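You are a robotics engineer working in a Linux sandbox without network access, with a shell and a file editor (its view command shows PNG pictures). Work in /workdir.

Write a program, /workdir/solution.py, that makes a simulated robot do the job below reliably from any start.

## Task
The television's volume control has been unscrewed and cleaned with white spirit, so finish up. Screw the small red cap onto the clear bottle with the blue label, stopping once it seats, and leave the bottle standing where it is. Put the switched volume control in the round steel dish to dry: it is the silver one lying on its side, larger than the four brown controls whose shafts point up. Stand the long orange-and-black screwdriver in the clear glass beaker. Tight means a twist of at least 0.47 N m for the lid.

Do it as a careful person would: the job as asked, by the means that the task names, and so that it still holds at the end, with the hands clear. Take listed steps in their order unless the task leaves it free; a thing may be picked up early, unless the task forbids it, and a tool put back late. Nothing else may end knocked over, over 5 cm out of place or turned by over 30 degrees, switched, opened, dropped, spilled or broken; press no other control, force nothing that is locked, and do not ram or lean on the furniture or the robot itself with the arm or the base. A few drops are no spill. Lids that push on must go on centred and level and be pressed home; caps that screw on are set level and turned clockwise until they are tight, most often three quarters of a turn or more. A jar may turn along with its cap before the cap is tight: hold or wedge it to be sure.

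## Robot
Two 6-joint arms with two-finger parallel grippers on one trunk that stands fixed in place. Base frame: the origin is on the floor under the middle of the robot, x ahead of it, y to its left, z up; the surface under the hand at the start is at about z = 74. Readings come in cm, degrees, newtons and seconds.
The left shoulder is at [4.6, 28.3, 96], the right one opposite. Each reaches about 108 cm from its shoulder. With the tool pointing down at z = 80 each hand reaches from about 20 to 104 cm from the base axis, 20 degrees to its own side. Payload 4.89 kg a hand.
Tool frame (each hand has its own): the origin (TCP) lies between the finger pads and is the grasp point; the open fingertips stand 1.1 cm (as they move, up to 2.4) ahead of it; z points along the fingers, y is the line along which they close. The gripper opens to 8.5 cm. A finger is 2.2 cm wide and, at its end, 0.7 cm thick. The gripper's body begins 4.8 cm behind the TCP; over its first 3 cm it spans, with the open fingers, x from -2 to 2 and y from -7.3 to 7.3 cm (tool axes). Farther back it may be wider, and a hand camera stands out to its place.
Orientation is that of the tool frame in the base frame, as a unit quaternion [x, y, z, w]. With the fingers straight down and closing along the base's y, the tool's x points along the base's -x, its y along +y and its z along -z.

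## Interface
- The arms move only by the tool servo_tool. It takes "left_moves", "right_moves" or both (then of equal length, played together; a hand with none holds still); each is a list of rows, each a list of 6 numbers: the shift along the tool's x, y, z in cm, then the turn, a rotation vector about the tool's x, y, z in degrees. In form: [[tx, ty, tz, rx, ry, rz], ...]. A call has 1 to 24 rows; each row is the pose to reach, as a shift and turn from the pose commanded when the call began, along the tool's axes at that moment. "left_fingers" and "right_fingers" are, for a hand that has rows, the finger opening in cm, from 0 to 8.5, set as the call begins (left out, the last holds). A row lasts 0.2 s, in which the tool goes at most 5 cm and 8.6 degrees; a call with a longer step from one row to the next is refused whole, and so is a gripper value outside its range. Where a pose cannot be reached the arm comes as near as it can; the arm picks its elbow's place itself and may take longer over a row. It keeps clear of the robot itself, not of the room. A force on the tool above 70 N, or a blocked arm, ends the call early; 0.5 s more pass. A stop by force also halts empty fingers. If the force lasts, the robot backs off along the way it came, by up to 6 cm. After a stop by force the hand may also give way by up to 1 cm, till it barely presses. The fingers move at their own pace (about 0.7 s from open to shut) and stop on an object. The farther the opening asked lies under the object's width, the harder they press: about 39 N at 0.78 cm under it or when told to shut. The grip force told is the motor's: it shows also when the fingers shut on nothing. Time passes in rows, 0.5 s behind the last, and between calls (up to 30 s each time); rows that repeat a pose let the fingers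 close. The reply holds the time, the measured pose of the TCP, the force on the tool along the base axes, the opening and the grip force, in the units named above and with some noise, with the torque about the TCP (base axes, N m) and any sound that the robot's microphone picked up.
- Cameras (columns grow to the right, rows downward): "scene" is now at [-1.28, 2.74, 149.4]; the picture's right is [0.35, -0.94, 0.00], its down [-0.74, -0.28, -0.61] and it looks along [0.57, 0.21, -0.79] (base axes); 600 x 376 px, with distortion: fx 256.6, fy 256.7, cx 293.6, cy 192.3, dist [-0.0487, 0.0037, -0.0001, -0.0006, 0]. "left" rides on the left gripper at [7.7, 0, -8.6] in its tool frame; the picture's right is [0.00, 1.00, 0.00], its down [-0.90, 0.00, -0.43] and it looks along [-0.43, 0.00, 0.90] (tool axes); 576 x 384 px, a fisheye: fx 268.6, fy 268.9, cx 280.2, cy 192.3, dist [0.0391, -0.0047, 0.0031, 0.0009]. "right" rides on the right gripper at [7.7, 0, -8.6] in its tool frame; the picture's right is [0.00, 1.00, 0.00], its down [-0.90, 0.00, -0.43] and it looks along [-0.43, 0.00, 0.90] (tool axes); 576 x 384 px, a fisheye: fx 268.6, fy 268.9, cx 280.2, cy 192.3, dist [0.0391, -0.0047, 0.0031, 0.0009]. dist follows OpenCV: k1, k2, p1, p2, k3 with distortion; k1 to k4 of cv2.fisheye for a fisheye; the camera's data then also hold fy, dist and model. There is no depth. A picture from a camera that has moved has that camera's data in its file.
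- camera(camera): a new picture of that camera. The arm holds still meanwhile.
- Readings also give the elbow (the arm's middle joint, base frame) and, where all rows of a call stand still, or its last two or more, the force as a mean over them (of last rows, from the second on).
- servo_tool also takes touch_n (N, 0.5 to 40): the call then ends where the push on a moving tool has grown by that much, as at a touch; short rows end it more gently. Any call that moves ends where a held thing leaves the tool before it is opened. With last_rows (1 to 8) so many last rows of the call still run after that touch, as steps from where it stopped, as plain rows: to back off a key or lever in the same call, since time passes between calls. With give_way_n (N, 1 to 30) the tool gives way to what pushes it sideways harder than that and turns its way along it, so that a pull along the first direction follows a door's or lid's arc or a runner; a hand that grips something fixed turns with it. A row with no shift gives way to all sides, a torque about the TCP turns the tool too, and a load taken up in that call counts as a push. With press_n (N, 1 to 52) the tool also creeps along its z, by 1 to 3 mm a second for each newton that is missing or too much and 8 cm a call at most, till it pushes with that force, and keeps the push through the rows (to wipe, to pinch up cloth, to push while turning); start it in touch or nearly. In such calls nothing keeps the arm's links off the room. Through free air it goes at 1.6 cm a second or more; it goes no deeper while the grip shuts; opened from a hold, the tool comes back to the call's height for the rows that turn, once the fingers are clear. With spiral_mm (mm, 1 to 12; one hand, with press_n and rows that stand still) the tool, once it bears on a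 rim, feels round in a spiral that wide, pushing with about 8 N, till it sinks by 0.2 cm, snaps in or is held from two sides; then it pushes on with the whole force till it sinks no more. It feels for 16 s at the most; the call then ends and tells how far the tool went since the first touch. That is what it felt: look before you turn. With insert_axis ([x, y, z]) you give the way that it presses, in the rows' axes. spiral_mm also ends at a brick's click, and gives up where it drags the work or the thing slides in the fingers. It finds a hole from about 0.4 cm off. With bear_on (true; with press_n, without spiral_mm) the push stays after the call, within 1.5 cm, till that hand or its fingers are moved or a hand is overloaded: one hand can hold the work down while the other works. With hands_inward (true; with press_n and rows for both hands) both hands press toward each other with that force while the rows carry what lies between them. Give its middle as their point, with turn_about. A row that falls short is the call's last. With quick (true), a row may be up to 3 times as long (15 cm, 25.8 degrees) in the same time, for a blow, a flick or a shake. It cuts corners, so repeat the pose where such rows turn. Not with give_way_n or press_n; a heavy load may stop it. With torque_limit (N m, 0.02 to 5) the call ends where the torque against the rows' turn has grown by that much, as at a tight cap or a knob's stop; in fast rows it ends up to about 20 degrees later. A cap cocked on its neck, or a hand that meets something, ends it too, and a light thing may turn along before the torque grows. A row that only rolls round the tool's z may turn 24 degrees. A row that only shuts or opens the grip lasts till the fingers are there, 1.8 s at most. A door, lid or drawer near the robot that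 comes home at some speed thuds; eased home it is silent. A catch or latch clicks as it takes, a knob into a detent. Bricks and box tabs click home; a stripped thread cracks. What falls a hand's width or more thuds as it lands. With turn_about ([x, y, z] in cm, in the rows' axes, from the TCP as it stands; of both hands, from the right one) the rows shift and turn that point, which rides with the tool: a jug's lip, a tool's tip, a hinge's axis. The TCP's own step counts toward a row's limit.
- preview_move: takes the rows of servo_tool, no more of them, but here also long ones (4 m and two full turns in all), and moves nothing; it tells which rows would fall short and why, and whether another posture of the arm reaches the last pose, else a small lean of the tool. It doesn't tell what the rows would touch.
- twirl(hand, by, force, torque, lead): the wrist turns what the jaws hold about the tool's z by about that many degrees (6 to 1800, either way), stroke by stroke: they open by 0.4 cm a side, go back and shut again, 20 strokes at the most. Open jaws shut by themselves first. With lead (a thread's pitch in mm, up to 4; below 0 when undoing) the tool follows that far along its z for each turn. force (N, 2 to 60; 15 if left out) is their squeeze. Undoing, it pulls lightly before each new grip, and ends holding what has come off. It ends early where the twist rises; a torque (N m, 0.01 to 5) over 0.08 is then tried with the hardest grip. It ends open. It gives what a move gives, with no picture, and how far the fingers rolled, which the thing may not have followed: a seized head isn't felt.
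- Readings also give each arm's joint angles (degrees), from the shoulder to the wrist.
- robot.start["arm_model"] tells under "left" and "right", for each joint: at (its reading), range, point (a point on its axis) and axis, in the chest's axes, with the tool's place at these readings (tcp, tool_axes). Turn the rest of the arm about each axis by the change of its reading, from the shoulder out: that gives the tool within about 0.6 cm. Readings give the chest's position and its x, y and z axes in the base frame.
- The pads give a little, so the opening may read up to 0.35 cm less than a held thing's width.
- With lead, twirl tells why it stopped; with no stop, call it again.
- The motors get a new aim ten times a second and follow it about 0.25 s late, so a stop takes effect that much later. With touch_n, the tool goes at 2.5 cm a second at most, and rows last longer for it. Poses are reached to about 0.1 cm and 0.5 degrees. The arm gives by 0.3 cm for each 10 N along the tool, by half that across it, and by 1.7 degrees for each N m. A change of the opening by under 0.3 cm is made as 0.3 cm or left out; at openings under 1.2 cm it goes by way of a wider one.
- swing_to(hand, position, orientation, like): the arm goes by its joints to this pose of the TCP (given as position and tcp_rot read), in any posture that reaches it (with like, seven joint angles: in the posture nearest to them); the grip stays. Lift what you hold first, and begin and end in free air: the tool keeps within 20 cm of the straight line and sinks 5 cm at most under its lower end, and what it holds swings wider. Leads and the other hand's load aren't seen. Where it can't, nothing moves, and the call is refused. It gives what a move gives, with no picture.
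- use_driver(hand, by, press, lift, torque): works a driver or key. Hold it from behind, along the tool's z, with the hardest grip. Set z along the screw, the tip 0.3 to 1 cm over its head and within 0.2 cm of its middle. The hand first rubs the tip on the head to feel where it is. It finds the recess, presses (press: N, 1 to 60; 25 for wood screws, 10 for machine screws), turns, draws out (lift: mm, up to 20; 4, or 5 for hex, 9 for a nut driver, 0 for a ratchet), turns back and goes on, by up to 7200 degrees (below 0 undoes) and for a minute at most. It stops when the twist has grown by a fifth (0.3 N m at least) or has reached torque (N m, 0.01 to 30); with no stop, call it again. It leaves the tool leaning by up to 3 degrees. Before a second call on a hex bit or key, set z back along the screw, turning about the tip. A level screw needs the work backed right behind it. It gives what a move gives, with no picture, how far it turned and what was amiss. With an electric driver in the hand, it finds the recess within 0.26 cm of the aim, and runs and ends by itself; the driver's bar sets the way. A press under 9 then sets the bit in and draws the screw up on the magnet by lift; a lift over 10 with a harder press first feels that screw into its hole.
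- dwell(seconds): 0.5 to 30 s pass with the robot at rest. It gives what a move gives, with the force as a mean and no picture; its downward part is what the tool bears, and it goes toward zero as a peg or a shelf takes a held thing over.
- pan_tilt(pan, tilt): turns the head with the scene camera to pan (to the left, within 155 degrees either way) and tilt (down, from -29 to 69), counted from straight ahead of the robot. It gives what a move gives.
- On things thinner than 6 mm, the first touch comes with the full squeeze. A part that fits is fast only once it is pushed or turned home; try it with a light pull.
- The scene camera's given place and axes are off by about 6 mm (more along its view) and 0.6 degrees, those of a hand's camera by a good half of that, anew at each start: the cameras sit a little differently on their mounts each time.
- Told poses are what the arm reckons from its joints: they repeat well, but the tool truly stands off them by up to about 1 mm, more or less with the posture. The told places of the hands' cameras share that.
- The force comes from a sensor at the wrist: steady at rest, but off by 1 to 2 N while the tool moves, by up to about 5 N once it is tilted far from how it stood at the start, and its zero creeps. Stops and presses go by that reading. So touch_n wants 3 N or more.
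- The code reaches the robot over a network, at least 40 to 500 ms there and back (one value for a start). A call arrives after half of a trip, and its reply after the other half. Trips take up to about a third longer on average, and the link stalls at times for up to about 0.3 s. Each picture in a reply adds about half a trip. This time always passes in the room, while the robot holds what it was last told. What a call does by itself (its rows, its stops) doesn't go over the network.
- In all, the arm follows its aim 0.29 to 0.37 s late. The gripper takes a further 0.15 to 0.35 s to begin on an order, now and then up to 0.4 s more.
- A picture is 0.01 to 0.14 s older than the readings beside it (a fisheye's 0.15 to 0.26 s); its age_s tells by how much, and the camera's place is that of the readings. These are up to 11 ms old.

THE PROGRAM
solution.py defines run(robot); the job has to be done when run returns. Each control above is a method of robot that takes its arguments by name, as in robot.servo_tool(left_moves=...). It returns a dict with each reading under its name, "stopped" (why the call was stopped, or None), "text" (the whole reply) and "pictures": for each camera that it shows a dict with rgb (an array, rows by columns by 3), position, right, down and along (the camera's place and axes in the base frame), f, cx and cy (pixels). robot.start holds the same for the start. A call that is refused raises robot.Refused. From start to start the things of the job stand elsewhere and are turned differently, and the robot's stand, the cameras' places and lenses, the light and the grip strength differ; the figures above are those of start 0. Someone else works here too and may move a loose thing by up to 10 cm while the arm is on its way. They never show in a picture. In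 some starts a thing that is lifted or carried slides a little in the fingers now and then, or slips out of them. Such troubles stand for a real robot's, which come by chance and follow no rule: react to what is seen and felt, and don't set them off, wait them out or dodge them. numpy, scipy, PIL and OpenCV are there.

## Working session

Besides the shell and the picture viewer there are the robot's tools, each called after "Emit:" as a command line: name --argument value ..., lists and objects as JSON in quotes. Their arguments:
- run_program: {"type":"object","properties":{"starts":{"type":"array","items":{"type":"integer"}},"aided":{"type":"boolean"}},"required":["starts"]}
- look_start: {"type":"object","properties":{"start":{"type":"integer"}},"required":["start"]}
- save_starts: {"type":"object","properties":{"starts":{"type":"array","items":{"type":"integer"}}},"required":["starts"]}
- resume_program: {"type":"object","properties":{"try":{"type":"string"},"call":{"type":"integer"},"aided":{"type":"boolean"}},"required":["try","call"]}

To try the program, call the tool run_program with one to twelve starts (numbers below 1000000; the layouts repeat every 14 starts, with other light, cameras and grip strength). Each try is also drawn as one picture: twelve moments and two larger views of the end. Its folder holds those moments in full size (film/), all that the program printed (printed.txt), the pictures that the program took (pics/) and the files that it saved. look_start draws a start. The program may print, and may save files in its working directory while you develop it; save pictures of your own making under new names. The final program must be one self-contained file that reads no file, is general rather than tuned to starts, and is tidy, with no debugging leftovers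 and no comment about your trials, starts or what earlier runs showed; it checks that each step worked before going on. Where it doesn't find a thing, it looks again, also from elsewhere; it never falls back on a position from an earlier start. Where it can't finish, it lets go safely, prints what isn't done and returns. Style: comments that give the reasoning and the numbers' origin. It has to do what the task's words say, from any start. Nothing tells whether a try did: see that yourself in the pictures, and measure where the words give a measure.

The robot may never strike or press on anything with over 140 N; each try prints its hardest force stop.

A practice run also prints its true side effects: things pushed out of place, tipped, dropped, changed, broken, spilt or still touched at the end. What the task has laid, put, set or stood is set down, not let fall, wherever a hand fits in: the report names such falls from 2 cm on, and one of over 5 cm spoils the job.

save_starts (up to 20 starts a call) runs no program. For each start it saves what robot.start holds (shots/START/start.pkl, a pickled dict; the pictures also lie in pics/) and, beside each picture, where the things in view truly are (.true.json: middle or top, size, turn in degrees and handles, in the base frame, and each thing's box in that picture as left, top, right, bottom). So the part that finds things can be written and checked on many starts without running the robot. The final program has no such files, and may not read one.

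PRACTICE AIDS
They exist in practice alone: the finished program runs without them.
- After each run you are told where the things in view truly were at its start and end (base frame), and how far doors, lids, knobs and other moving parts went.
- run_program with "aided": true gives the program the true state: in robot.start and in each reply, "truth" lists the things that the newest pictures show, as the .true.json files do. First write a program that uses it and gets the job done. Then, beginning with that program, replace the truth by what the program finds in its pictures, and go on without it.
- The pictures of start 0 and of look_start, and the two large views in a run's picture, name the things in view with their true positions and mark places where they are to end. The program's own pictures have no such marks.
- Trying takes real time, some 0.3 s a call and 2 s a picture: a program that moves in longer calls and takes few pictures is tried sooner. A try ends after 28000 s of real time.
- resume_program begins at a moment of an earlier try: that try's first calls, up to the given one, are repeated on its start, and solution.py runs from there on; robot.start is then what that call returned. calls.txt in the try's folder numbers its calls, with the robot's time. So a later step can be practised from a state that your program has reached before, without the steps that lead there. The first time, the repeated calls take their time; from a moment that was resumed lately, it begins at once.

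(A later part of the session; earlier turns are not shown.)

```bash
cd /workdir/dev; cat p_view.py p_find.py
```

```text
# ---------------------------------------------------------------- pictures

class View:
    """A hand camera's picture. `mount` corrects the told place and axes of the
    camera: a shift (cm) and a turn (degrees), both along the camera's own axes."""

    def __init__(self, picture, frame, gap, mount=(0, 0, 0, 0, 0, 0)):
        self.picture, self.frame, self.gap = picture, frame, gap
        told = Rotation.from_matrix(np.array([picture[k] for k in ("right", "down", "along")]).T)
        self.place = np.array(picture["position"]) + told.apply(mount[:3])
        self.axes = (told * Rotation.from_rotvec(mount[3:], degrees=True)).as_matrix()
        self.focal = np.array([picture["f"], picture["fy"]])
        self.centre = np.array([picture["cx"], picture["cy"]])

    def bend(self, angle):
        """The fisheye's radial factor."""
        return np.polyval([*self.picture["dist"][::-1], 1.0], angle * angle)

    def project(self, points):
        q = (np.asarray(points, float) - self.place) @ self.axes
        r = np.maximum(np.hypot(q[..., 0], q[..., 1]), 1e-9)
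        angle = np.minimum(np.arctan2(r, q[..., 2]), 1.6)
        return q[..., :2] * (angle * self.bend(angle) / r)[..., None] * self.focal + self.centre

    def sample(self, image, points):
        return pick(image, self.project(points))

    def scale(self, place):
        """Pixels per cm at that place."""
        return self.focal[0] / np.linalg.norm(place[:3] - self.place)

    @cached_property
    def seen(self):
        """1 where the picture shows the room, 0 on the hand itself and outside the lens."""
        seen = np.zeros(self.picture["rgb"].shape[:2], np.uint8)
        cv2.circle(seen, np.int32(self.centre), int(1.12 * self.focal[0]), 1, -1)
        seen[:2], seen[-2:], seen[:, :2], seen[:, -2:] = 0, 0, 0, 0
        tip, y = fingertip(self.gap), self.gap / 2
        finger = [(y - 0.05, tip + 0.1), (y + 0.85, tip + 0.1), (y + 1.6, tip - 4.5), (y - 0.05, tip - 4.5)]
        link = [(y + 0.3, tip - 3.4), (y + 2.3, tip - 3.6), (6.0 + 0.2 * self.gap, -6.5), (0.8, -6.5)]
        palm = [(0, -4.7), (3.2, -4.7), (3.2, -7), (0, -7)]
        for corners, width in ((finger, 1.15), (link, 1.7), (palm, 1.0)):
            for side in (1, -1):
                local = np.array([(x, side * v, z) for v, z in corners for x in (-width, width)])
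                pixels = self.project(self.frame[0] + local @ self.frame[1].T)
                cv2.fillConvexPoly(seen, cv2.convexHull(np.int32(pixels)), 0)
        return seen.astype(np.float32)

    @cached_property
    def rgb(self):
        """Colours scaled so that the bench, the largest bright grey area, is about 1."""
        rgb = self.picture["rgb"].astype(np.float32)
        soft = cv2.blur(rgb, (5, 5))[::3, ::3].reshape(-1, 3)
        low, high = soft.min(1), soft.max(1)
        grey = soft[(high - low < 0.3 * high) & (low > 0.6 * np.percentile(low, 97))]
        return rgb / np.maximum(np.median(grey if len(grey) else soft, axis=0), 1).astype(np.float32)

    @cached_property
    def soft(self):
        return cv2.GaussianBlur(self.rgb, (0, 0), 0.8)

    @cached_property
    def light(self):
        return self.soft.mean(2)

    @cached_property
    def redness(self):
        """Grows evenly with the share of pure red in a pixel; about 0 for grey, wood and brass."""
        r, g, b = cv2.split(self.soft)
        return np.minimum(r - g, r - 2 * g + b)

    @cached_property
    def not_red(self):
        return -self.redness

    @cached_property
    def red(self):
        """1 on the cap (redness 0.5 to 0.75 of its red), 0 on orange and wood (up to 0.25)."""
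        return ramp(self.redness / (self.soft[..., 0] + 0.15), 0.2, 0.42)

    @cached_property
    def orange(self):
        r, g, b = cv2.split(self.soft)
        hue = (g - b) / np.maximum(r - b, 0.05)
        return ramp((r - b) / (r + 0.2), 0.33, 0.5) * ramp(hue, 0.08, 0.18) * ramp(hue, 0.6, 0.45)

    @cached_property
    def blue(self):
        r, g, b = cv2.split(self.soft)
        return ramp((b - np.maximum(r, g)) / (b + 0.15), 0.1, 0.3)

    @cached_property
    def edges(self):
        return edge_field(self.rgb)

    @cached_property
    def bare(self):
        """1 on bare bench: grey, smooth, and part of a large such area."""
        smooth = cv2.GaussianBlur(np.log(self.light + 0.1), (0, 0), 0.8)
        steep = np.hypot(*np.gradient(smooth)) > 0.03
        grey = np.ptp(cv2.blur(self.soft, (3, 3)), axis=2) < 0.14 * self.light
        plain = ndimage.binary_opening(grey & ~steep & (self.light > 0.55) & (self.seen > 0), iterations=1)
        labels, _ = ndimage.label(plain)
        return (plain & (np.bincount(labels.ravel()) > 2500)[labels]).astype(np.float32)


def ramp(value, zero, one):
    return np.clip((value - zero) / (one - zero), 0, 1)


def pick(image, pixels):
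    """The image's values at these pixels (any shape), 0 outside it."""
    flat = pixels.reshape(-1, 2).astype(np.float32)
    if not len(flat):
        return np.zeros(pixels.shape[:-1] + image.shape[2:])
    rows = np.resize(flat, (-(-len(flat) // 1024), 1024, 2))
    got = cv2.remap(np.asarray(image, np.float32), rows, None, cv2.INTER_LINEAR)
    return got.reshape(-1, *image.shape[2:])[:len(flat)].reshape(pixels.shape[:-1] + image.shape[2:])


def doubled(normals):
    """Directions with their angle doubled, so that opposite ones are the same."""
    x, y = normals[..., 0], normals[..., 1]
    return np.stack([x * x - y * y, 2 * x * y], -1)


def edge_field(rgb):
    """At each pixel the doubled direction across the edge there; its length is 1 on
    a clear edge and near 0 on noise and soft shadows (under 3 % a pixel)."""
    smooth = cv2.GaussianBlur(np.log(rgb + 0.15), (0, 0), 1.0)
    slope = np.stack(np.gradient(smooth, axis=(1, 0)), -1)
    return doubled(slope).mean(2) / ((slope ** 2).sum(3).mean(2)[..., None] + 0.03 ** 2)


def find_edges(image, pixels, normals, reach):
    """For each pixel the offset along its normal to the sharpest change of colour
    (in a grey image: the sharpest rise) within reach, and how sharp that is."""
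    offsets = np.arange(-reach - 1, reach + 1.01, 0.25)
    profile = pick(image, pixels[:, None] + offsets[:, None] * normals[:, None])
    slope = ndimage.gaussian_filter1d(profile, 3.0, axis=1, order=1, mode="nearest")[:, 4:-4] * 4
    sharp = np.linalg.norm(slope, axis=2) if slope.ndim == 3 else np.maximum(slope, 0)
    peak = sharp.max(1, keepdims=True)
    near = np.abs(np.arange(sharp.shape[1]) - sharp.argmax(1)[:, None]) <= 5
    weight = np.maximum(sharp - 0.7 * peak, 0) * near + 1e-9
    return (weight * offsets[4:-4]).sum(1) / weight.sum(1), peak[:, 0]


def fit_edges(model, guess, spread, reaches, faint):
    """Moves a model's outline onto the edges of pictures, searching within each
    reach (pixels) in turn. model(values) gives for each picture its image, the outline's
    outward normals and a function from values to its pixels. `spread` says how far each
    value may be from the guess; edges below `faint` are ignored. Gives the values and
    the share of the outline that then lies on an edge."""
    guess = values = np.array(guess, float)
    spread = np.array(spread, float)
    free = np.eye(len(guess))[spread > 0] * spread
    for reach in reaches:
        marks, weights = [], []
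        for image, normals, locate in model(values):
            if len(normals):
                offset, sharp = find_edges(image, locate(values), normals, reach)
                marks.append((locate, locate(values) + offset[:, None] * normals, normals))
                weights.append(ramp(sharp, faint, 2 * faint))
        if not marks:
            return guess, 0.0
        weight, done = np.concatenate(weights), (values - guess)[spread > 0] / spread[spread > 0]

        def misfit(step):
            return np.concatenate([((locate(values + step @ free) - target) * normals).sum(1)
                                   for locate, target, normals in marks])

        step = least_squares(lambda s: np.append(misfit(s) * weight, 0.3 * (done + s)), 0 * done,
                             loss="soft_l1", f_scale=0.2 + 0.08 * reach, max_nfev=20, ftol=1e-4).x
        share = float(np.mean((np.abs(misfit(step)) < 1.0) & (weight > 0)))
        values = values + step @ free
    return values, share


def calibrate(views):
    """How a hand camera sits on its mount, from where it sees its own open pads."""
    # The four edges of each pad that stand out (tool frame, measured in the pictures),
    # and for each point a second one a little farther along its edge.
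    edges = [((1.01, 5.0, 0.26), (1.01, 5.0, 0.81), 4), ((1.01, 4.85, 0.97), (1.01, 4.45, 0.97), 3),
             ((0.6, 4.255, 1.07), (-0.8, 4.255, 1.07), 8), ((-1.28, 4.38, 0.45), (-1.28, 4.38, -2.05), 8)]
    local = np.array([[(a + u * np.subtract(b, a)) * (1, s, 1) for u in (t, t + 0.01 * s)]
                      for s in (1, -1) for a, b, n in edges for t in np.linspace(0, 1, n)])
    last = views[-1]
    points = last.frame[0] + local @ last.frame[1].T
    # The pads stay put while the background changes: the brightest of all shows them best.
    image = np.minimum(np.max([view.rgb.mean(2) for view in views], axis=0), 1.0)

    def project(mount):
        return View(last.picture, last.frame, last.gap, mount).project(points)

    way = unit(np.diff(project(np.zeros(6)), axis=1)[:, 0])
    normals = np.stack([-way[:, 1], way[:, 0]], -1)

    def contrast(mount):
        pixels = project(mount)[:, 0]
        return np.mean(pick(image, pixels + 2.5 * normals) - pick(image, pixels - 2.5 * normals))

    steps = np.arange(-0.75, 0.76, 0.15)
    rough = max(((x, y, 1.6 * z, 0, 0, 0) for x in steps for y in steps for z in steps), key=contrast)
    # So near the camera a small pan or tilt looks like a shift, and is taken up as one.
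    return fit_edges(lambda _: [(image, normals, lambda mount: project(mount)[:, 0])],
                     rough, (0.3, 0.3, 0.3, 0, 0, 0.3), (5, 3, 2), 0.05)


# ---------------------------------------------------------------- finding the things

def outline(view, shape, state):
    """Points of the shape (own frame) on its visible outline, and their normals in the picture."""
    hulls = []
    for part in shape:
        pixels = view.project(placed(part, state))
        corners = cv2.convexHull(pixels.astype(np.float32), returnPoints=False)[:, 0]
        way = np.roll(pixels[corners], -1, axis=0) - pixels[corners]
        hulls.append((part[corners], pixels[corners], way, unit(way[:, ::-1] * (1, -1))))
    points, normals = [], []
    for index, (corners, _, way, outward) in enumerate(hulls):
        length = np.append(0, np.cumsum(np.linalg.norm(way, axis=1)))
        at = np.interp(np.arange(0, length[-1], max(2.0, length[-1] / 80)), length, np.arange(len(length)))
        edge = at.astype(int) % len(corners)
        along = corners[edge] + (at % 1)[:, None] * (np.roll(corners, -1, axis=0) - corners)[edge]
        pixels = view.project(placed(along, state))
        keep = pick(view.seen, pixels - 2 * outward[edge]) > 0.99
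        for _, others, _, facing in hulls[:index] + hulls[index + 1:]:
            keep &= ((pixels[:, None] - others) * facing).sum(2).max(1) > 1.0
        points.append(along[keep])
        normals.append(outward[edge][keep])
    return np.concatenate(points), np.concatenate(normals)


def fit_shape(views, shape, guess, spread, image="rgb"):
    """The state at which the shape's outline fits the pictures best, and the share of it that fits.
    `spread` says how far it may be from the guess: along its yaw, across, up, in yaw and in pitch."""
    guess, basis = np.array(guess, float), np.eye(5)
    basis[:2, :3] = level(guess[3] + np.array([0, 90]))

    def model(change):
        outlines = [(view, *outline(view, shape, guess + change @ basis)) for view in views]
        return [(getattr(view, image), normals,
                 lambda c, view=view, points=points: view.project(placed(points, guess + c @ basis)))
                for view, points, normals in outlines]

    first = max(3.0, 0.5 * views[0].scale(guess))
    change, share = fit_edges(model, np.zeros(5), spread, (first, max(2.5, first / 2), 2.5, 2), 0.025)
    return guess + change @ basis, share


def edge_match(views, shape, state, shifts=((0, 0, 0),)):
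    """How well edges in the pictures run along the shape's outline (1 at best), for each shift."""
    matches = [np.zeros((len(shifts), 0))]
    for view in views:
        points, normals = outline(view, shape, state)
        found = view.sample(view.edges, placed(points, state) + np.array(shifts)[:, None])
        matches.append((found * doubled(normals)).sum(2))
    matches = np.concatenate(matches, 1)
    # A few points of a mostly hidden outline prove little.
    return matches.sum(1) / max(matches.shape[1], 40)


def clearest(views, place, count):
    """The views that show this place best: unhidden, near and from above."""
    around = place[:3] + 2.5 * level(np.arange(0, 360, 45))
    worth = [view.sample(view.seen, around).mean() ** 3 * view.scale(place) * unit(view.place - place[:3])[2]
             for view in views]
    return [views[i] for i in np.argsort(worth)[::-1][:count] if worth[i] >= 0.5 * max(worth)]


class Sheet:
    """A part of the bench as seen straight from above, put together from several views."""

    def __init__(self, middle, half, step):
        self.step, self.low = step, np.subtract(middle[:2], half)
        high = np.add(middle[:2], half)
        self.xy = np.stack(np.meshgrid(*(np.arange(a, b, step) for a, b in zip(self.low, high)),
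                                       indexing="ij"), -1)
        self.allowed = np.ones(self.xy.shape[:2], bool)

    def at(self, z):
        return np.dstack([self.xy, np.full(self.xy.shape[:2], z)])

    def layers(self, views, z):
        """For each view its pixels of the plane at this height, and their weight: steep views count most."""
        points = self.at(z)
        for view in views:
            pixels = view.project(points)
            yield view, pixels, pick(view.seen, pixels) * unit(view.place - points)[..., 2].clip(0) ** 4

    def means(self, views, z, *names):
        sums, total = 0, 0.001
        for view, pixels, weight in self.layers(views, z):
            sums = sums + weight * np.array([pick(getattr(view, name), pixels) for name in names])
            total = total + weight
        return sums / total

    def most(self, views, z, name):
        return np.max([view.sample(getattr(view, name), self.at(z)) for view in views], axis=0)

    def spots(self, outer):
        steps = np.arange(-round(outer / self.step), round(outer / self.step) + 1) * self.step
        return np.stack(np.meshgrid(steps, steps), -1)

    def round_mean(self, image, inner, outer):
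        """The mean over a ring about each place."""
        radius = np.linalg.norm(self.spots(outer), axis=-1)
        kernel = ((radius >= inner) & (radius <= outer)).astype(np.float32)
        return cv2.filter2D(image, -1, kernel / kernel.sum())

    def alone(self, views, z, inner, outer):
        """How much of a ring about each place is bare bench, of what is in view of it."""
        bare, seen = (self.round_mean(self.most(views, z, name), inner, outer) for name in ("bare", "seen"))
        return bare / np.maximum(seen, 0.5)

    def peaks(self, score, least, count):
        """The best allowed places, at least 2 cm apart."""
        top = self.allowed & (score >= least) & (score == ndimage.maximum_filter(score, int(4 / self.step)))
        places = []
        for place in self.xy[top][np.argsort(-score[top])]:
            if all(apart(place, other) > 2 for other in places) and len(places) < count:
                places.append(place)
        return places

    def pick(self, image, points):
        return pick(image, ((points[..., :2] - self.low) / self.step)[..., ::-1])


def rim_score(views, sheet, radius, top):
    """For each place how well edges run along a level rim of this radius and height about it."""
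    field, total = 0, 0.001
    for view, pixels, weight in sheet.layers(views, top):
        weight = cv2.erode(weight, np.ones((5, 5)))
        field, total = field + weight[..., None] * edge_field(pick(view.rgb, pixels)), total + weight
    spots = sheet.spots(radius + 0.6)
    ring = np.exp(-0.5 * ((np.linalg.norm(spots, axis=-1) - radius) / 0.16) ** 2)
    kernel = doubled(unit(spots)) * (ring / ring.sum())[..., None]
    votes = sum(cv2.filter2D(field[..., i] / total, -1, kernel[..., i]) for i in (0, 1))
    # The hand may hide up to half of the rim.
    return votes / np.maximum(cv2.filter2D(1 - 0.001 / total, -1, ring / ring.sum()), 0.5)


def find_dish(views, sheet):
    """A rim of the dish's size; it scores over 0.55, chance edges under 0.4."""
    score = rim_score(views, sheet, DISH_RADIUS, DISH_TOP)
    LOG.append([round(float(sheet.pick(score, p)), 2) for p in sheet.peaks(score, 0, 2)])
    return next((np.array([*place, DISH_TOP, 0, 90]) for place in sheet.peaks(score, 0.45, 1)), None)


def find_beaker(views, sheet):
    """Of the glass only the rim shows well; it scores over 0.55."""
    score = rim_score(views, sheet, BEAKER_RADIUS, BEAKER_TOP)
    if len(views) > 1:
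        # From afar, round things among the clutter score as much, but they are dark inside.
        score *= ramp(sheet.round_mean(sheet.means(views, BEAKER_TOP, "light")[0], 0, 3), 0.4, 0.85)
    LOG.append([round(float(sheet.pick(score, p)), 2) for p in sheet.peaks(score, 0, 2)])
    return next((np.array([*place, BEAKER_TOP, 0, 90]) for place in sheet.peaks(score, 0.47, 1)), None)


def band_colour(view, image, middles, radius, heights):
    """For upright round bands about these middles: the image's mean on the side that
    faces the camera, and how much of that side is in view."""
    toward = bearing(view.place[:2] - middles)[..., None] + np.linspace(-80, 80, 17)
    points = np.dstack([middles, np.zeros(middles.shape[:2])])[:, :, None] + radius * level(toward)
    pixels = view.project(points[..., None, :] + np.outer(heights, UP))
    seen = pick(view.seen, pixels)
    return (pick(image, pixels) * seen).mean((2, 3)), seen.mean((2, 3))


def find_bottle(views, sheet):
    """The label's blue top edge and, above it, the red ring that the cap has left on the neck."""
    every = max(1, round(0.6 / sheet.step))
    middles, score = sheet.xy[::every, ::every], 1.0
    for name, radius, height in (("blue", BOTTLE_RADIUS, TABLE + 13.2), ("red", RING_RADIUS, RING)):
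        found = [band_colour(view, cv2.GaussianBlur(getattr(view, name), (0, 0), 1.5), middles, radius, [height])
                 for view in views]
        colour, seen = np.sum(found, axis=0)
        score = score * np.sqrt(np.maximum(colour, 0) / (seen + 0.3))
    best = np.unravel_index(score.argmax(), score.shape)
    LOG.append([round(float(a), 2) for a in (score[best], score[np.linalg.norm(middles - middles[best], axis=-1) > 4].max())])
    return np.array([*middles[best], BOTTLE_TOP, 0, 90]) if score[best] > 0.15 else None


def find_neck(view, near):
    """The bottle's exact place from a close view of its red ring."""
    for half, step, image in ((2.5, 0.1, view.red), (0.25, 0.015, view.redness)):
        middles = Sheet(near, half, step).xy
        score, _ = band_colour(view, image, middles, RING_RADIUS, RING + np.array([-0.12, 0, 0.12]))
        near = middles[np.unravel_index(score.argmax(), score.shape)]
        LOG.append(round(float(score.max()), 2))
        if image is view.red and score.max() < 0.45:
            return None
    return np.array([*near, BOTTLE_TOP, 0, 90])


def find_cap(views, sheet, floor=TABLE):
    """The cap on end or on its side."""
    red, = sheet.means(views, floor + 1.4, "red")
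    for place in sheet.peaks(sheet.round_mean(red, 0, 1.8), 0.4, 3):
        best = clearest(views, at_height(place, floor + 1), 2)
        guesses = [((*place, floor + CAP_HEIGHT / 2, 0, 90), (1, 1, 0, 0, 0))]
        guesses += [((*place, floor + CAP_RADIUS, yaw, 0), (1, 1, 0, 45, 0)) for yaw in range(0, 360, 45)]
        fits = []
        for guess, spread in guesses:
            fits.append(fit_shape(best, CAP, guess, spread, "not_red"))
            if fits[0][1] > 0.9:
                break
        state, share = max(fits, key=lambda fit: fit[1])
        LOG.append([round(fits[0][1], 2), round(max([f[1] for f in fits[1:]], default=0), 2)])
        if share > 0.55:
            return state
    return None


def find_screwdriver(views, sheet):
    """Orange neck, black grip and orange butt in a row, with light bench on both sides."""
    orange, light = sheet.means(views, TABLE + 1.8, "orange", "light")
    options = []
    for neck in sheet.peaks(sheet.round_mean(orange, 0, 1.0) - sheet.round_mean(orange, 2.2, 3), 0.15, 10):
        for yaw in range(0, 360, 5):
            state = np.array([*(neck - 4.5 * level(yaw)[:2]), TABLE + 1.5, yaw, -DRIVER_SLOPE])

            def mean(image, xs, ys):
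                return sheet.pick(image, placed(list(product(xs, ys, [0])), state)).mean()

            beside = np.mean([mean(light, (-2, 0, 2), [y]) for y in (-2.9, 2.9)])
            dark = np.clip(beside - mean(light, (-1.8, 0, 1.8), (-0.6, 0.6)), 0, 1)
            options.append((dark * mean(orange, (-4, -3.5), (-0.9, 0, 0.9)), state))
    options.sort(key=lambda option: -option[0])
    if not options or options[0][0] < 0.1:
        LOG.append(options[0][0] if options else None)
        return None
    # Neck and butt look alike: the shaft's outline tells which end is which.
    state = options[0][1]
    turned = np.array([*placed([0.8, 0, 0], state)[:2], state[2], state[3] + 180, state[4]])
    best = clearest(views, state, 2)
    fits = [fit_shape(best, SCREWDRIVER, guess + (0, 0, 0, turn, 0), (1, 1, 0, 8, 0))[0]
            for guess in (state, turned) for turn in (-3, 0, 3)]
    matches = [edge_match(best, SCREWDRIVER, fit)[0] for fit in fits]
    LOG.append([round(float(a), 2) for a in (options[0][0], max([o[0] for o in options if apart(o[1], state) > 4], default=0), max(matches[:3]), max(matches[3:]))])
    return fits[np.argmax(matches)] if max(matches) > 0.5 else None


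def match_control(views, place, reach):
    """The control's best fit, lying either side up, within reach of this place; and its edge match."""
    steps = np.arange(-reach, reach + 0.01, 0.15 + 0.03 * reach)
    shifts = [(x, y, 0) for x, y in product(steps, steps) if np.hypot(x, y) <= reach]
    tries = []
    for yaw, pitch in product(range(0, 360, 12), (0, 180)):
        state = np.array([*place, yaw, pitch])
        match = edge_match(views, CONTROL, state, shifts)
        tries.append((match.max(), state + (*shifts[match.argmax()], 0, 0)))
    state, _ = fit_shape(views, CONTROL, max(tries, key=lambda one: one[0])[1], (0.3, 0.3, 0, 6, 0))
    return state, edge_match(views, CONTROL, state)[0]


def rank_controls(views, sheet):
    """Lumps of the control's size, as (worth, match, state), the likeliest first: the control
    has its outline, shaft and all, and lies by itself, while the brown ones stand in a bunch."""
    z = TABLE + 1.2
    red, orange = sheet.means(views, z, "red", "orange")
    solid = sheet.most(views, z, "seen") - sheet.most(views, z, "bare") - red - orange
    lump = sheet.round_mean(solid, 0, 1.7) * sheet.alone(views, z, 3.2, 4.7)
    options = []
    for place in sheet.peaks(lump, 0.4, 6):
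        place = at_height(place, z)
        state, match = match_control(clearest(views, place, 2), place, 1.2)
        options.append((match * sheet.pick(lump, state) ** 3, match, state))
    options.sort(key=lambda option: -option[0])
    LOG.append([(round(float(o[0]), 2), round(float(o[1]), 2)) for o in options[:2]])
    return options


def find_control(views, sheet):
    """For a sheet that leaves out the clutter and the other things."""
    return next((state for worth, match, state in rank_controls(views, sheet)
                 if worth > 0.06 and match > 0.25), None)


FINDERS = {"bottle": find_bottle, "dish": find_dish, "beaker": find_beaker, "cap": find_cap,
           "screwdriver": find_screwdriver, "control": find_control}
```

```bash
cd /workdir/dev; cat p_plan.py d_log.py build.sh ld.py rep.py
```

```text
# ---------------------------------------------------------------- keeping clear

def posts_of(name, state):
    """Upright cylinders [x, y, radius, top] that cover one of the job's things."""
    x, y = state[:2]
    if name == "bottle":
        return [(x, y, BOTTLE_RADIUS, TABLE + 17), (x, y, 2.9, TABLE + 20), (x, y, 1.9, BOTTLE_TOP + 0.6)]
    if name == "dish":
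        return [(*(state[:2] + DISH_RADIUS * level(a)[:2]), 0.7, DISH_TOP) for a in range(0, 360, 12)]
    if name == "beaker":
        return [(x, y, BEAKER_RADIUS + 0.5, BEAKER_TOP + 0.2)]
    return [(x, y, radius, z + 0.8 * radius)
            for (x, y, z), radius in zip(placed(BALLS[name][:, :3], state), BALLS[name][:, 3])]


def covered(points, places, margin):
    """Which points lie within the margin of where these things stand."""
    inside = np.zeros(points.shape[:-1], bool)
    for name, state in places.items():
        for x, y, radius, _ in [(*state[:2], DISH_RADIUS + 1, 0)] if name == "dish" else posts_of(name, state):
            inside |= np.linalg.norm(points[..., :2] - (x, y), axis=-1) < radius + margin
    return inside


class Bench:
    """The bench's edges, the walls beside it and the heights of the clutter on it."""

    def __init__(self, views):
        self.sheet = sheet = Sheet((85, -5), (50, 70), 0.5)
        # The edges are where the light top meets the dark floor.
        light, = sheet.means(views, TABLE, "light")
        xs, ys = sheet.xy[:, 0, 0], sheet.xy[0, :, 1]
        rise = ndimage.gaussian_filter1d(light[:, np.abs(ys) < 30].mean(1), 1.5, order=1)
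        self.front = xs[np.argmax(rise * (xs < 70))]
        rise = ndimage.gaussian_filter1d(np.median(light[np.abs(xs - self.front - 15) < 14], axis=0), 1.5, order=1)
        self.left = ys[(rise < -0.06) & (ys > 20)].max(initial=35)
        # A spot is empty at some height if any picture shows bare bench through it.
        levels = np.arange(0, 14.1, 0.5)
        empty = np.array([sheet.most(views, TABLE + z, "bare") > 0.5 for z in levels])
        self.height = np.where(empty.any(0), levels[empty.argmax(0)], levels[-1]) * self.holds(sheet.xy, 1.5)
        self.free = None

    def holds(self, points, margin=0.0):
        return (points[..., 0] > self.front + margin) & (points[..., 1] < self.left - margin)

    def leave_out(self, places):
        """Takes the job's things out of the clutter: they may be moved, and are tracked one by one."""
        taken = (self.height > 0) & ~covered(self.sheet.xy, places, 1.0)
        # Small parts lie flat: nothing is taken to be higher than it is wide.
        width = ndimage.maximum_filter(ndimage.distance_transform_edt(taken), 5)
        self.height = np.minimum(self.height, width) * taken
        self.free = ndimage.distance_transform_edt(np.arange(0, 22, 0.5) >= self.height[..., None], 0.5)

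    def distance(self, points):
        """From each point to the nearest clutter or wall."""
        index = np.moveaxis((points - (*self.sheet.low, TABLE)) / 0.5, -1, 0)
        x, y, z = np.moveaxis(points, -1, 0)
        clutter = ndimage.map_coordinates(self.free, index, order=1, mode="nearest") + np.maximum(z - TABLE - 22, 0)
        # The bench stands in a niche: the wall on its left begins 21 cm behind
        # its front edge, 6 cm beside it, and the back wall is 77 cm behind that edge.
        side = np.hypot(np.maximum(self.front + 21 - x, 0), np.maximum(self.left + 6 - y, 0))
        return np.minimum(clutter, np.minimum(side, self.front + 77 - x))


class Room:
    """What one arm has to keep clear of: bench, clutter, the things (but those `without`)
    and the other arm, as it stands or at each of `other_poses`."""

    def __init__(self, arm, without=(), gap=None, load=None, other_poses=None):
        job, other = arm.job, arm.other
        self.arm, self.bench = arm, job.bench
        self.gap, self.load = arm.gap if gap is None else gap, arm.load if load is None else load
        self.posts = np.reshape([post for name, state in job.places.items() if name not in without
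                                 for post in posts_of(name, state)], (-1, 4))
        _, balls, radii = other.solve(other.pose if other_poses is None else other_poses, other.gap, other.load)
        self.other, self.other_radii = balls.reshape(-1, 3), np.tile(radii, len(balls))

    def clearance(self, poses):
        """The least free distance at each pose; minus infinity if it is out of reach."""
        good, balls, radii = self.arm.solve(poses, self.gap, self.load)
        free = np.full(len(good), -np.inf)
        if not good.any():
            return free
        balls = balls[good]
        # The fingers, the smallest balls, come down to the bench on purpose.
        off = np.where(radii > 0.55, balls[..., 2] - TABLE, np.inf)
        if len(self.posts):
            out = np.linalg.norm(balls[..., None, :2] - self.posts[:, :2], axis=-1) - self.posts[:, 2]
            over = balls[..., None, 2] - self.posts[:, 3]
            away = np.hypot(np.maximum(out, 0), np.maximum(over, 0)) + np.minimum(np.maximum(out, over), 0)
            off = np.minimum(off, away.min(2))
        if self.bench:
            off = np.minimum(off, self.bench.distance(balls))
        away = cdist(balls.reshape(-1, 3), self.other) - self.other_radii
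        free[good] = (np.minimum(off, away.min(1).reshape(off.shape)) - radii).min(1)
        return free

    def along(self, waypoints):
        """The least clearance on straight lines through the waypoints."""
        waypoints = [self.arm.unwound(pose) for pose in waypoints]
        return self.clearance(np.vstack([waypoints[:1], between(waypoints, 1.5, 5.0)])).min()

    def route(self, start, goal):
        """A short way with plenty of room, by at most two raised waypoints; None if there is none."""
        def around(pose):
            inward = unit(at_height(self.arm.base - pose[:3], 0))
            options = [shifted(pose, up * UP + back * inward) for up in (0, 7, 14, 22, 30)
                       for back in (0, 10, 22) if pose[2] + up < max(TABLE + 42, pose[2] + 8)]
            return [self.arm.unwound(p) for p in options]

        def cost(a, b):
            rows = between([a, b], 2.5, 6.0)
            free = self.clearance(rows)
            if free.min() < floor:
                return np.inf
            # Close shaves cost extra, since a loose thing may have been shifted meanwhile,
            # and so does carrying a thing where it would fall to the floor.
            extra = 0.4 * np.mean(np.maximum(7 - free, 0) ** 2)
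            if self.arm.held:
                extra += 10 * np.mean(~self.bench.holds(rows, 8))
            return (np.linalg.norm(b[:3] - a[:3]) + 0.1 * np.hypot(*(b - a)[3:])) * (1 + extra)

        here, there = self.clearance(np.array([start, goal]))
        floor = min(1.5, there - 0.2, here - 0.2 if here > -np.inf else 0.0)
        if there < -0.6:
            return None
        firsts = [(cost(start, a), a) for a in around(start) + [self.arm.home]]
        lasts = [(cost(b, goal), b) for b in around(goal)]
        best, way = np.inf, None
        for ends, a, b in sorted(((ca + cb, a, b) for ca, a in firsts for cb, b in lasts),
                                 key=lambda option: option[0]):
            if ends + np.linalg.norm(b[:3] - a[:3]) < best:
                total = ends + cost(a, b)
                if total < best:
                    best, way = total, [start, a, b, goal]
        return way


def choose(options, clearance, what):
    """The best of the (drawback, plan) options: the one with the most clearance, counted
    up to 2.5 cm, less its drawback. The balls and the clutter map are a little oversize."""
    best, chosen = -np.inf, None
    for drawback, plan in sorted(options, key=lambda option: option[0]):
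        if 2.5 - drawback <= best:
            break
        free = clearance(plan)
        if free > -0.3 and min(free, 2.5) + 3 * min(free - 0.5, 0) - drawback > best:
            best, chosen = min(free, 2.5) + 3 * min(free - 0.5, 0) - drawback, plan
    LOG.append((what, round(float(best), 2)))
    if chosen is None:
        raise Trouble(f"there is no room to {what}")
    return chosen


# ================= development wrapper (not part of the final program)
import pickle, time, traceback
LOG = []
NAMES={'lid':'cap','white spirit bottle':'bottle','switched volume control':'control','steel parts dish':'dish','cross screwdriver':'screwdriver','lab beaker':'beaker'}
_T, _SHOTS, _OUT, _TAG, _JOB = {}, [], [], ['survey'], [None]
def _say(*a, loud=False):
    line=f"{_JOB[0].reading['t']:6.1f} "+' '.join(str(x) for x in a); _OUT.append(line)
    if loud: print(line)
def _flush():
    if LOG: _say('     ', ' '.join(str(x) for x in LOG)); LOG.clear()
def _upd(r):
    for t in r.get('truth',[]):
        if t['name'] in NAMES:
            n=NAMES[t['name']]; old=_T.get(n); _T[n]=t
            if old and apart(old['centre'],t['centre'])>1 and n in _JOB[0].places: _say('TRUTH moved',n,old['centre'],t['centre'])
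def _true(n):
    t=_T[n]; return np.array([*(t['handles'][0] if n=='screwdriver' else t['centre']),t['yaw'],0.])
def _err(n,s):
    if s is None: return 'NONE'
    txt=str(np.round(s,1))
    if n in _T: t=_true(n); txt+=f' err {np.round(s[:3]-t[:3],2)}'+(f' {wrap(s[3]-t[3]):.0f}' if n in('control','screwdriver') else '')
    if n=='screwdriver' and n in _T:
        d=unit(np.array(_T[n]['centre'])-_true(n)[:3]); txt+=f' truepitch {np.degrees(np.arcsin(d[2])):.1f}'
    return txt
def _wrap(cls,name,after=None,tag=False):
    f=getattr(cls,name)
    def g(self,*a,**k):
        if tag: _flush(); _TAG.append(name+(' '+a[0] if a and isinstance(a[0],str) else '')); _say('>',_TAG[-1])
        try: r=f(self,*a,**k)
        finally:
            if tag: _TAG.pop()
        if after: after(self,r,*a,**k)
        _flush(); return r
    setattr(cls,name,g)
_pic=Arm.picture
def _picture(self):
    robot=self.job.robot; cam=robot.camera; got=[]
    class P:
        def __getattr__(s,n): return getattr(robot,n)
        def camera(s,**k): got.append(cam(**k)); return got[-1]
    self.job.robot=P()
    try: v=_pic(self)
    finally: self.job.robot=robot
    _upd(got[0]); j=self.job
    _SHOTS.append((_TAG[-1],self.side,v.picture,{k:x for k,x in j.reading.items() if k not in('pictures','truth')},dict(_T),{n:s.copy() for n,s in j.places.items()},[(a.side,a.held.name,a.held.state_at(a.pose)) for a in (j.left,j.right) if a.held]))
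    _say(f'  pic{len(_SHOTS)-1}',self.side,np.round(self.pose,1)); return v
Arm.picture=_picture
_send=Arm.send
def _sendl(self,rows,fingers=None,**k):
    r=_send(self,rows,fingers,**k); rd=self.job.reading
    heard=[l for l in rd['text'].split('\n') if 'heard' in l]
    if r or heard or not np.any(rows): _say('  ',self.side,np.round(self.pose,2),'F',self.read('force'),'gap',self.gap,self.read('gripper_force'),(r or '')[:80],heard)
    return r
Arm.send=_sendl
_wrap(Job,'find',lambda j,r,n,*a:_say('  find',n,_err(n,r)))
_wrap(Job,'neck_moved',lambda j,r,v:_say('  neck',_err('bottle',j.places['bottle']),np.round(j.places['bottle'][:2],2)))
_wrap(Job,'refit',lambda j,r,arm,*a:_say('  refit',_err(arm.held.name,arm.held.state)))
_wrap(Job,'single_out_control',lambda j,r,*a:_say('  control',_err('control',j.places.get('control')),'bench',j.bench.front,j.bench.left),True)
for _n in ('survey','locate','pick_up','let_go','hold_bottle','set_cap','tighten','dry_control','stand_screwdriver','watch','insert','turn_cap_over','regain_cap'):
    if hasattr(Job,_n): _wrap(Job,_n,None,True)
_init=Job.__init__
def _initl(self,robot): _init(self,robot); _JOB[0]=self
Job.__init__=_initl
_tinit=Trouble.__init__
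def _tl(self,*a):
    _tinit(self,*a)
    if 'reach over' not in a[0]: _flush(); _say('TROUBLE',*a)
Trouble.__init__=_tl
_run=run
def run(robot):
    np.set_printoptions(suppress=True,linewidth=200); t0=time.process_time()
    try: _run(robot)
    except Exception: _OUT.append(traceback.format_exc()); print(traceback.format_exc()[-600:])
    finally:
        _flush(); _say('end cpu',round(time.process_time()-t0),'pics',len(_SHOTS),loud=True)
        open('log.txt','w').write('\n'.join(_OUT)+'\n'); pickle.dump(_SHOTS,open('shots.pkl','wb')); pickle.dump({a.side:a.mount for a in (_JOB[0].left,_JOB[0].right)},open('mount.pkl','wb'))
#!/bin/bash
cd /workdir/dev
if [ "$1" = dev ]; then cat p_head.py p_arm.py p_view.py p_find.py p_plan.py p_job.py d_log.py $2 > ../solution.py
else cat p_head.py p_arm.py p_view.py p_find.py p_plan.py p_job.py | grep -v '^ *LOG\.append' > ../solution.py; fi
python -m pyflakes ../solution.py 2>/dev/null || python -c "import ast;ast.parse(open('/workdir/solution.py').read())"
import pickle,glob,sys,os,time
for f in ['p_head.py','p_arm.py','p_view.py','p_find.py','p_plan.py','p_job.py']:
    if os.path.exists('/workdir/dev/'+f): exec(compile(open('/workdir/dev/'+f).read(),f,'exec'))
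from mont import mont
np.set_printoptions(suppress=True,precision=2,linewidth=200)
def shots(r): return pickle.load(open(f'/workdir/runs/{r}/shots.pkl','rb'))
def frame(rd,c): return np.array(rd[c+'_position']),Rotation.from_quat(rd[c+'_tcp_rot']).as_matrix()
RUNS=sorted(os.path.basename(os.path.dirname(p)) for p in glob.glob('/workdir/runs/0[01]*/shots.pkl') if p.split('/')[-2][:3] in('006','007','010'))
def mk(s,m=np.zeros(6)):
    v=View(s[2],frame(s[3],s[1]),s[3][s[1]+'_finger_gap'],m); v.tag,v.cam,v.rd,v.T=s[0],s[1],s[3],s[4]; v.places,v.held=(s[5],s[6]) if len(s)>5 else (None,None); return v
def mounts(r,S):
    f=f'/workdir/runs/{r}/mount.pkl'
    if not os.path.exists(f):
        M={}
        for c in ('left','right'):
            M[c],sh=calibrate([mk(s) for s in S if s[0]=='survey' and s[1]==c][:4])
            if sh<0.9: print('calib',r,c,sh)
        pickle.dump(M,open(f,'wb'))
    return pickle.load(open(f,'rb'))
def views(r):
    S=shots(r); M=mounts(r,S)
    return [mk(s,M[s[1]]) for s in S if s[1]!='scene']
def crop(v,c,half,size=200,im=None):
    u=v.project(np.array(c,float)[:3]); h=270*half/np.linalg.norm(v.place-c[:3]); k=size/(2*h)
    A=np.array([[k,0,-k*(u[0]-h)],[0,k,-k*(u[1]-h)]])
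    return cv2.warpAffine(v.picture['rgb'] if im is None else im,A,(size,size),flags=cv2.INTER_CUBIC),lambda px:np.asarray(px)@A[:,:2].T+A[:,2]
def dots(im,U,col=(0,255,0),r=0):
    for u in np.reshape(U,(-1,2)): cv2.circle(im,(int(round(u[0])),int(round(u[1]))),r,col,-1)
    return im
def u8(a,k=255): return np.clip(a*k,0,255).astype(np.uint8)
LOG=[]
def true(v,n):
    t=v.T[n]; c=t['handles'][0] if n=='screwdriver' else t['centre']; return np.array([*c,t['yaw'],0.])
def err(s,t,n): return 'NONE' if s is None else ' '.join(f'{a:5.2f}' for a in s[:2]-t[:2])+(f' {wrap(s[3]-t[3]):5.1f}' if n in('control','screwdriver') else '')

def hpose(v):
    p,A=v.frame; h=bearing(A[:,1])-90; return pose_at(p,h,np.degrees(np.arctan2(A[:,2]@level(h),-A[2,2])))
def allruns(lo): return sorted(os.path.basename(os.path.dirname(p)) for p in glob.glob('/workdir/runs/*/shots.pkl') if p.split('/')[-2][:3]>=lo)
def rep(f,a,b):
    s=open(f).read(); assert s.count(a)==1,(f,a,s.count(a)); open(f,'w').write(s.replace(a,b))
```

```bash
cd /workdir; ls runs/013_start1 runs/013_start1/film; cut -c1-200 runs/013_start1/log.txt; cat runs/013_start1/printed.txt
```

```text
runs/013_start1:
calls.txt
film
film.png
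log.txt
mount.pkl
pics
printed.txt
shots.pkl
solution.py

runs/013_start1/film:
00_0s.png
01_19s.png
02_42s.png
03_73s.png
04_101s.png
05_121s.png
06_152s.png
07_180s.png
08_222s.png
09_261s.png
10_333s.png
11_371s.png
   0.0 > survey
   5.7   pic0 right [ 54.  -28.  104.   -0.1 -21.8]
   9.8   pic1 right [ 68.1 -44.  108.   -0.1  -0.5]
  14.6   pic2 right [ 67.8 -12.  107.8   0.3   0.2]
  19.1   pic3 right [ 90.  -22.  108.    4.7   9.9]
  27.2   pic4 left [ 56.   16.  104.   -0.1 -22. ]
  31.1   pic5 left [ 63.   29.  108.1  -0.1   0.1]
  36.6   pic6 left [ 80.1   4.1 107.8  -9.8  -0. ]
  41.7   pic7 left [ 94.1  19.9 105.9  -9.8  14.9]
  41.7   find bottle [87.2 -5.8 98.3  0.  90. ] err [-0.3  0.1 12.2]
  41.7       [0.3, 0.05]
  41.7   find dish [55.6 29.  78.2  0.  90. ] err [-0.2  0.3  2.1]
  41.7       [0.7, 0.28]
  41.7   find beaker [ 69.  -36.6  83.3   0.   90. ] err [0.  0.2 4.6]
  41.7       [0.64, 0.46]
  41.7   find cap [69.8 10.2 75.1  0.  90. ] err [-0.21  0.17  0.  ]
  41.7       [0.9, 0.53]
  41.7   find screwdriver [ 60.4  -2.3  75.5 286.9  -4.3] err [-0.29 -0.1   0.  ] -0 truepitch 0.0
  41.7       [0.41, 0.09, 0.68, 0.36]
  41.7 > single_out_control
  58.7   pic8 left [ 96.2   5.6  89.7 -39.7  20. ]
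  58.7   control [ 97.4   4.7  75.2 303.6   0. ] err [0.09 0.18 0.  ] 2 bench 49.0 53.5
  58.7       [(0.48, 0.52), (0.11, 0.24)] [(0.58, 0.63), (0.11, 0.36)]
  67.1       ('turn the cap', 2.0)
  67.1 > pick_up cap
  72.5   pic9 right [69.6 10.  87.4 29.7 25. ]
  72.5   find cap [69.9 10.  75.1  0.  90. ] err [-0.14 -0.04  0.  ]
  72.5       ('grip the cap', 2.5) [0.86, 0.59]
  81.8    right [69.62  9.77 76.85 30.32 24.81] F [ 0.3 -0.1  0.6] gap 3.46 31.6  []
  84.2 > hold_bottle
  90.6   pic10 right [ 87.   -6.2 104.2  50.1  24.8]
  90.6   neck [87.4 -5.9 98.3  0.  90. ] err [-0.11 -0.02 12.2 ] [87.39 -5.92]
  90.6       0.67 0.3
  96.3   pic11 right [ 87.   -6.1 104.2  50.1  24.8]
  96.3   neck [87.4 -5.9 98.3  0.  90. ] err [-0.12 -0.   12.2 ] [87.38 -5.9 ]
  96.3       ('hold the bottle', 2.5) 0.69 0.32
 103.5    left [ 87.02  -5.5   86.51 -45.2   64.97] F [ 2.6  4.  -2.7] gap 7.18 8.5  []
 103.5 > set_cap
 104.9   pic12 right [ 87.   -6.1 104.2  50.1  24.8]
 104.9   neck [87.4 -6.  98.3  0.  90. ] err [-0.1   0.03 12.2 ] [87.4  -5.97]
 104.9       0.79 0.34
 104.9   refit [ 87.2  -5.8 102.5  50.1  88.8] err [-0.14  0.01  0.06]
 104.9       ('refit', [1.0])
 108.2   pic13 right [ 87.2  -6.3 101.9  50.2  25.9]
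 108.2   neck [87.4 -5.9 98.3  0.  90. ] err [-0.11  0.07 12.2 ] [87.39 -5.93]
 108.2       0.76 0.34
 108.2   refit [ 87.4  -6.  100.2  50.2  89.6] err [-0.13  0.02  0.04]
 108.2       ('refit', [1.0])
 114.0    right [ 87.16  -6.27 101.19  50.11  26.28] F [ 0.1  0.4 -0.6] gap 3.46 32.0 stopped in row 6 (right hand): the force on the tool changed by as much as was a []
 120.8    right [87.05 -6.41 99.63 50.13 26.18] F [ 1.   0.5 -0.3] gap 3.46 31.9 stopped in row 4 (right hand): it sank and bears again, or is held from two side []
 120.8       t: 120.8
left_position: [87.01, -5.49, 86.5]
left_tcp_rot: [0.324, 0.779, -0.208, 0.495]
left_force: [2.2, 3.3, -3.2]
left_mean force: [2.29, 3.48, -3.1]
left_torque: [-0.54, -0.17, -0.41]
left_finger_gap: 7.18
left_gripper_force: 7.8
left_joint angles: [15.4, 64.1, 0.0, 68.8, 194.5, 63.1, -13.6]
le
 120.8 > tighten
 123.6    left [ 87.    -5.49  86.52 -45.26  65.03] F [ 2.   3.8 -3.1] gap 6.95 29.7  []
 142.2    right [ 86.82  -5.81  99.57 -19.38  26.37] F [ 0.4 -1.2  0.8] gap 5.05 0.0  []
 157.2    right [87.22 -6.2  99.41 49.93 25.11] F [ 0.9 -0.1 -0.4] gap 3.46 31.7  []
 173.0    right [ 87.13  -5.8   99.38 -19.95  25.69] F [ 0.1 -1.6  1. ] gap 5.05 0.1  []
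 191.8    right [87.19 -6.24 99.39 50.36 24.9 ] F [ 1.1 -2.1 -0.6] gap 3.38 32.1  []
 208.3    right [ 87.08  -5.79  99.32 -19.79  25.77] F [ 0.6 -1.1  0.3] gap 5.02 0.0  []
 226.9    right [87.2  -6.22 99.42 50.17 24.97] F [ 0.5  0.  -0.6] gap 3.38 32.1  []
 246.9    right [87.07 -6.08 99.39 -4.77 24.75] F [ 0.1 -0.7  0.4] gap 5.05 0.0  []
 246.9       (14, 0.06, 99.59) (28, 0.06, 99.6) (42, 0.06, 99.58) (56, 0.07, 99.56) (70, 0.12, 99.57) ('twist', 0.03) (84, 0.05, 99.43) (98, 0.05, 99.42) (112, 0.05, 99.4) (126, 0.05, 99.4) (140, 0.05
 246.9 > let_go
 251.7    right [87.07 -6.07 99.39 -4.77 24.75] F [ 0.3 -0.6  0.3] gap 6.73 0.1  []
 255.3    left [ 87.    -5.48  86.52 -45.37  64.89] F [ 2.2  3.9 -3.2] gap 8.51 0.0  []
 265.2 > dry_control
 265.2 > pick_up control
 271.1   pic14 left [ 96.9   5.5  87.1 -56.3  29.8]
 271.1   find control [ 97.4   4.8  75.2 302.9   0. ] err [0.06 0.28 0.  ] 1
 271.1       ('grip the control', 1.79) [(0.56, 0.62), (0.04, 0.29)]
 281.6    left [ 96.91   5.44  76.76 -56.83  30.25] F [-0.1  2.1 -1.5] gap 3.61 32.0  []
 291.0   pic15 left [ 55.3  29.7  88.7 -57.2  30.3]
 291.0   find dish [55.7 28.8 78.2  0.  90. ] err [-0.1  0.1  2.1]
 291.0       ('reach into the dish', 1.39) [0.68, 0.31]
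 298.6    left [ 55.23  29.51  78.15 -57.17  30.4 ] F [ 0.3  1.8 -1. ] gap 3.61 32.2 stopped in row 7 (left hand): the force on the tool changed by as much as was as []
 300.8    left [ 55.22  29.5   78.15 -57.17  30.4 ] F [-0.1  1.8 -1.5] gap 5.32 0.0  []
 304.7   pic16 left [ 55.4  29.8  88.7 -57.3  30.1]
 304.7   find dish [55.7 28.8 78.2  0.  90. ] err [-0.1  0.1  2.1]
 304.7       ('reach into the dish', 1.39) ('in dish', 0.53) [0.67, 0.3]
 304.7 > let_go
 309.0 > stand_screwdriver
 309.0 > pick_up screwdriver
 314.9   pic17 right [ 60.2  -1.6  87.2 106.7 -40.1]
 314.9   find screwdriver [ 60.6  -2.2  75.5 287.2  -4.3] err [-0.1  -0.02  0.  ] 0 truepitch 0.0
 314.9       ('reach over the beaker', 2.5) ('grip the screwdriver', 2.5) [0.45, 0.0, 0.87, 0.43]
 324.6    right [ 60.36  -1.45  76.74 107.28 -40.19] F [-0.1 -2.4  4.1] gap 3.31 31.8  []
 335.6       ('reach over the beaker', 2.5)
 335.6 > watch
 341.9   pic18 left [ 71.2 -18.9 105.6 -97.1  50. ]
 341.9   find beaker [ 69.  -36.4  83.3   0.   90. ] err [0.  0.4 4.6]
 341.9       [0.6, 0.44]
 343.8   pic19 right [ 71.3 -36.9 102.5  -7.2  33.3]
 343.8   refit [ 72.2 -37.  101.4 172.7 -77.5] err [-0.    0.07  0.09] -3 truepitch -73.4
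 343.8       ('refit', [0.51, 0.51, 0.51, 0.51, 0.52, 0.5, 0.49, 0.51, 0.43])
 343.8 > insert
 353.5    right [ 69.4  -36.5   91.08  -7.65  33.78] F [ 1.  -1.6  0.8] gap 3.31 31.6 stopped in row 7 (right hand): the force on the tool changed by as much as was a []
 354.8   pic20 left [ 71.2 -18.9 105.6 -97.1  50. ]
 354.8   find beaker [ 69.  -36.8  83.3   0.   90. ] err [0.  0.  4.6]
 354.8       [0.57, 0.44]
 360.1    right [ 72.83 -36.81  90.23  -7.38  22.08] F [-0.4 -1.2  0.5] gap 5.05 0.0  []
 362.0       ('floor', 0.1)
 363.3 TRUTH moved screwdriver [68.7, -36.5, 84.5] [70.5, -36.6, 83.7]
 363.3   pic21 left [ 71.2 -18.9 105.7 -97.1  50. ]
 363.3       ('stands', 0.78)
 363.3 > let_go
 371.1 end cpu 22 pics 22
 371.1 end cpu 22 pics 22
```

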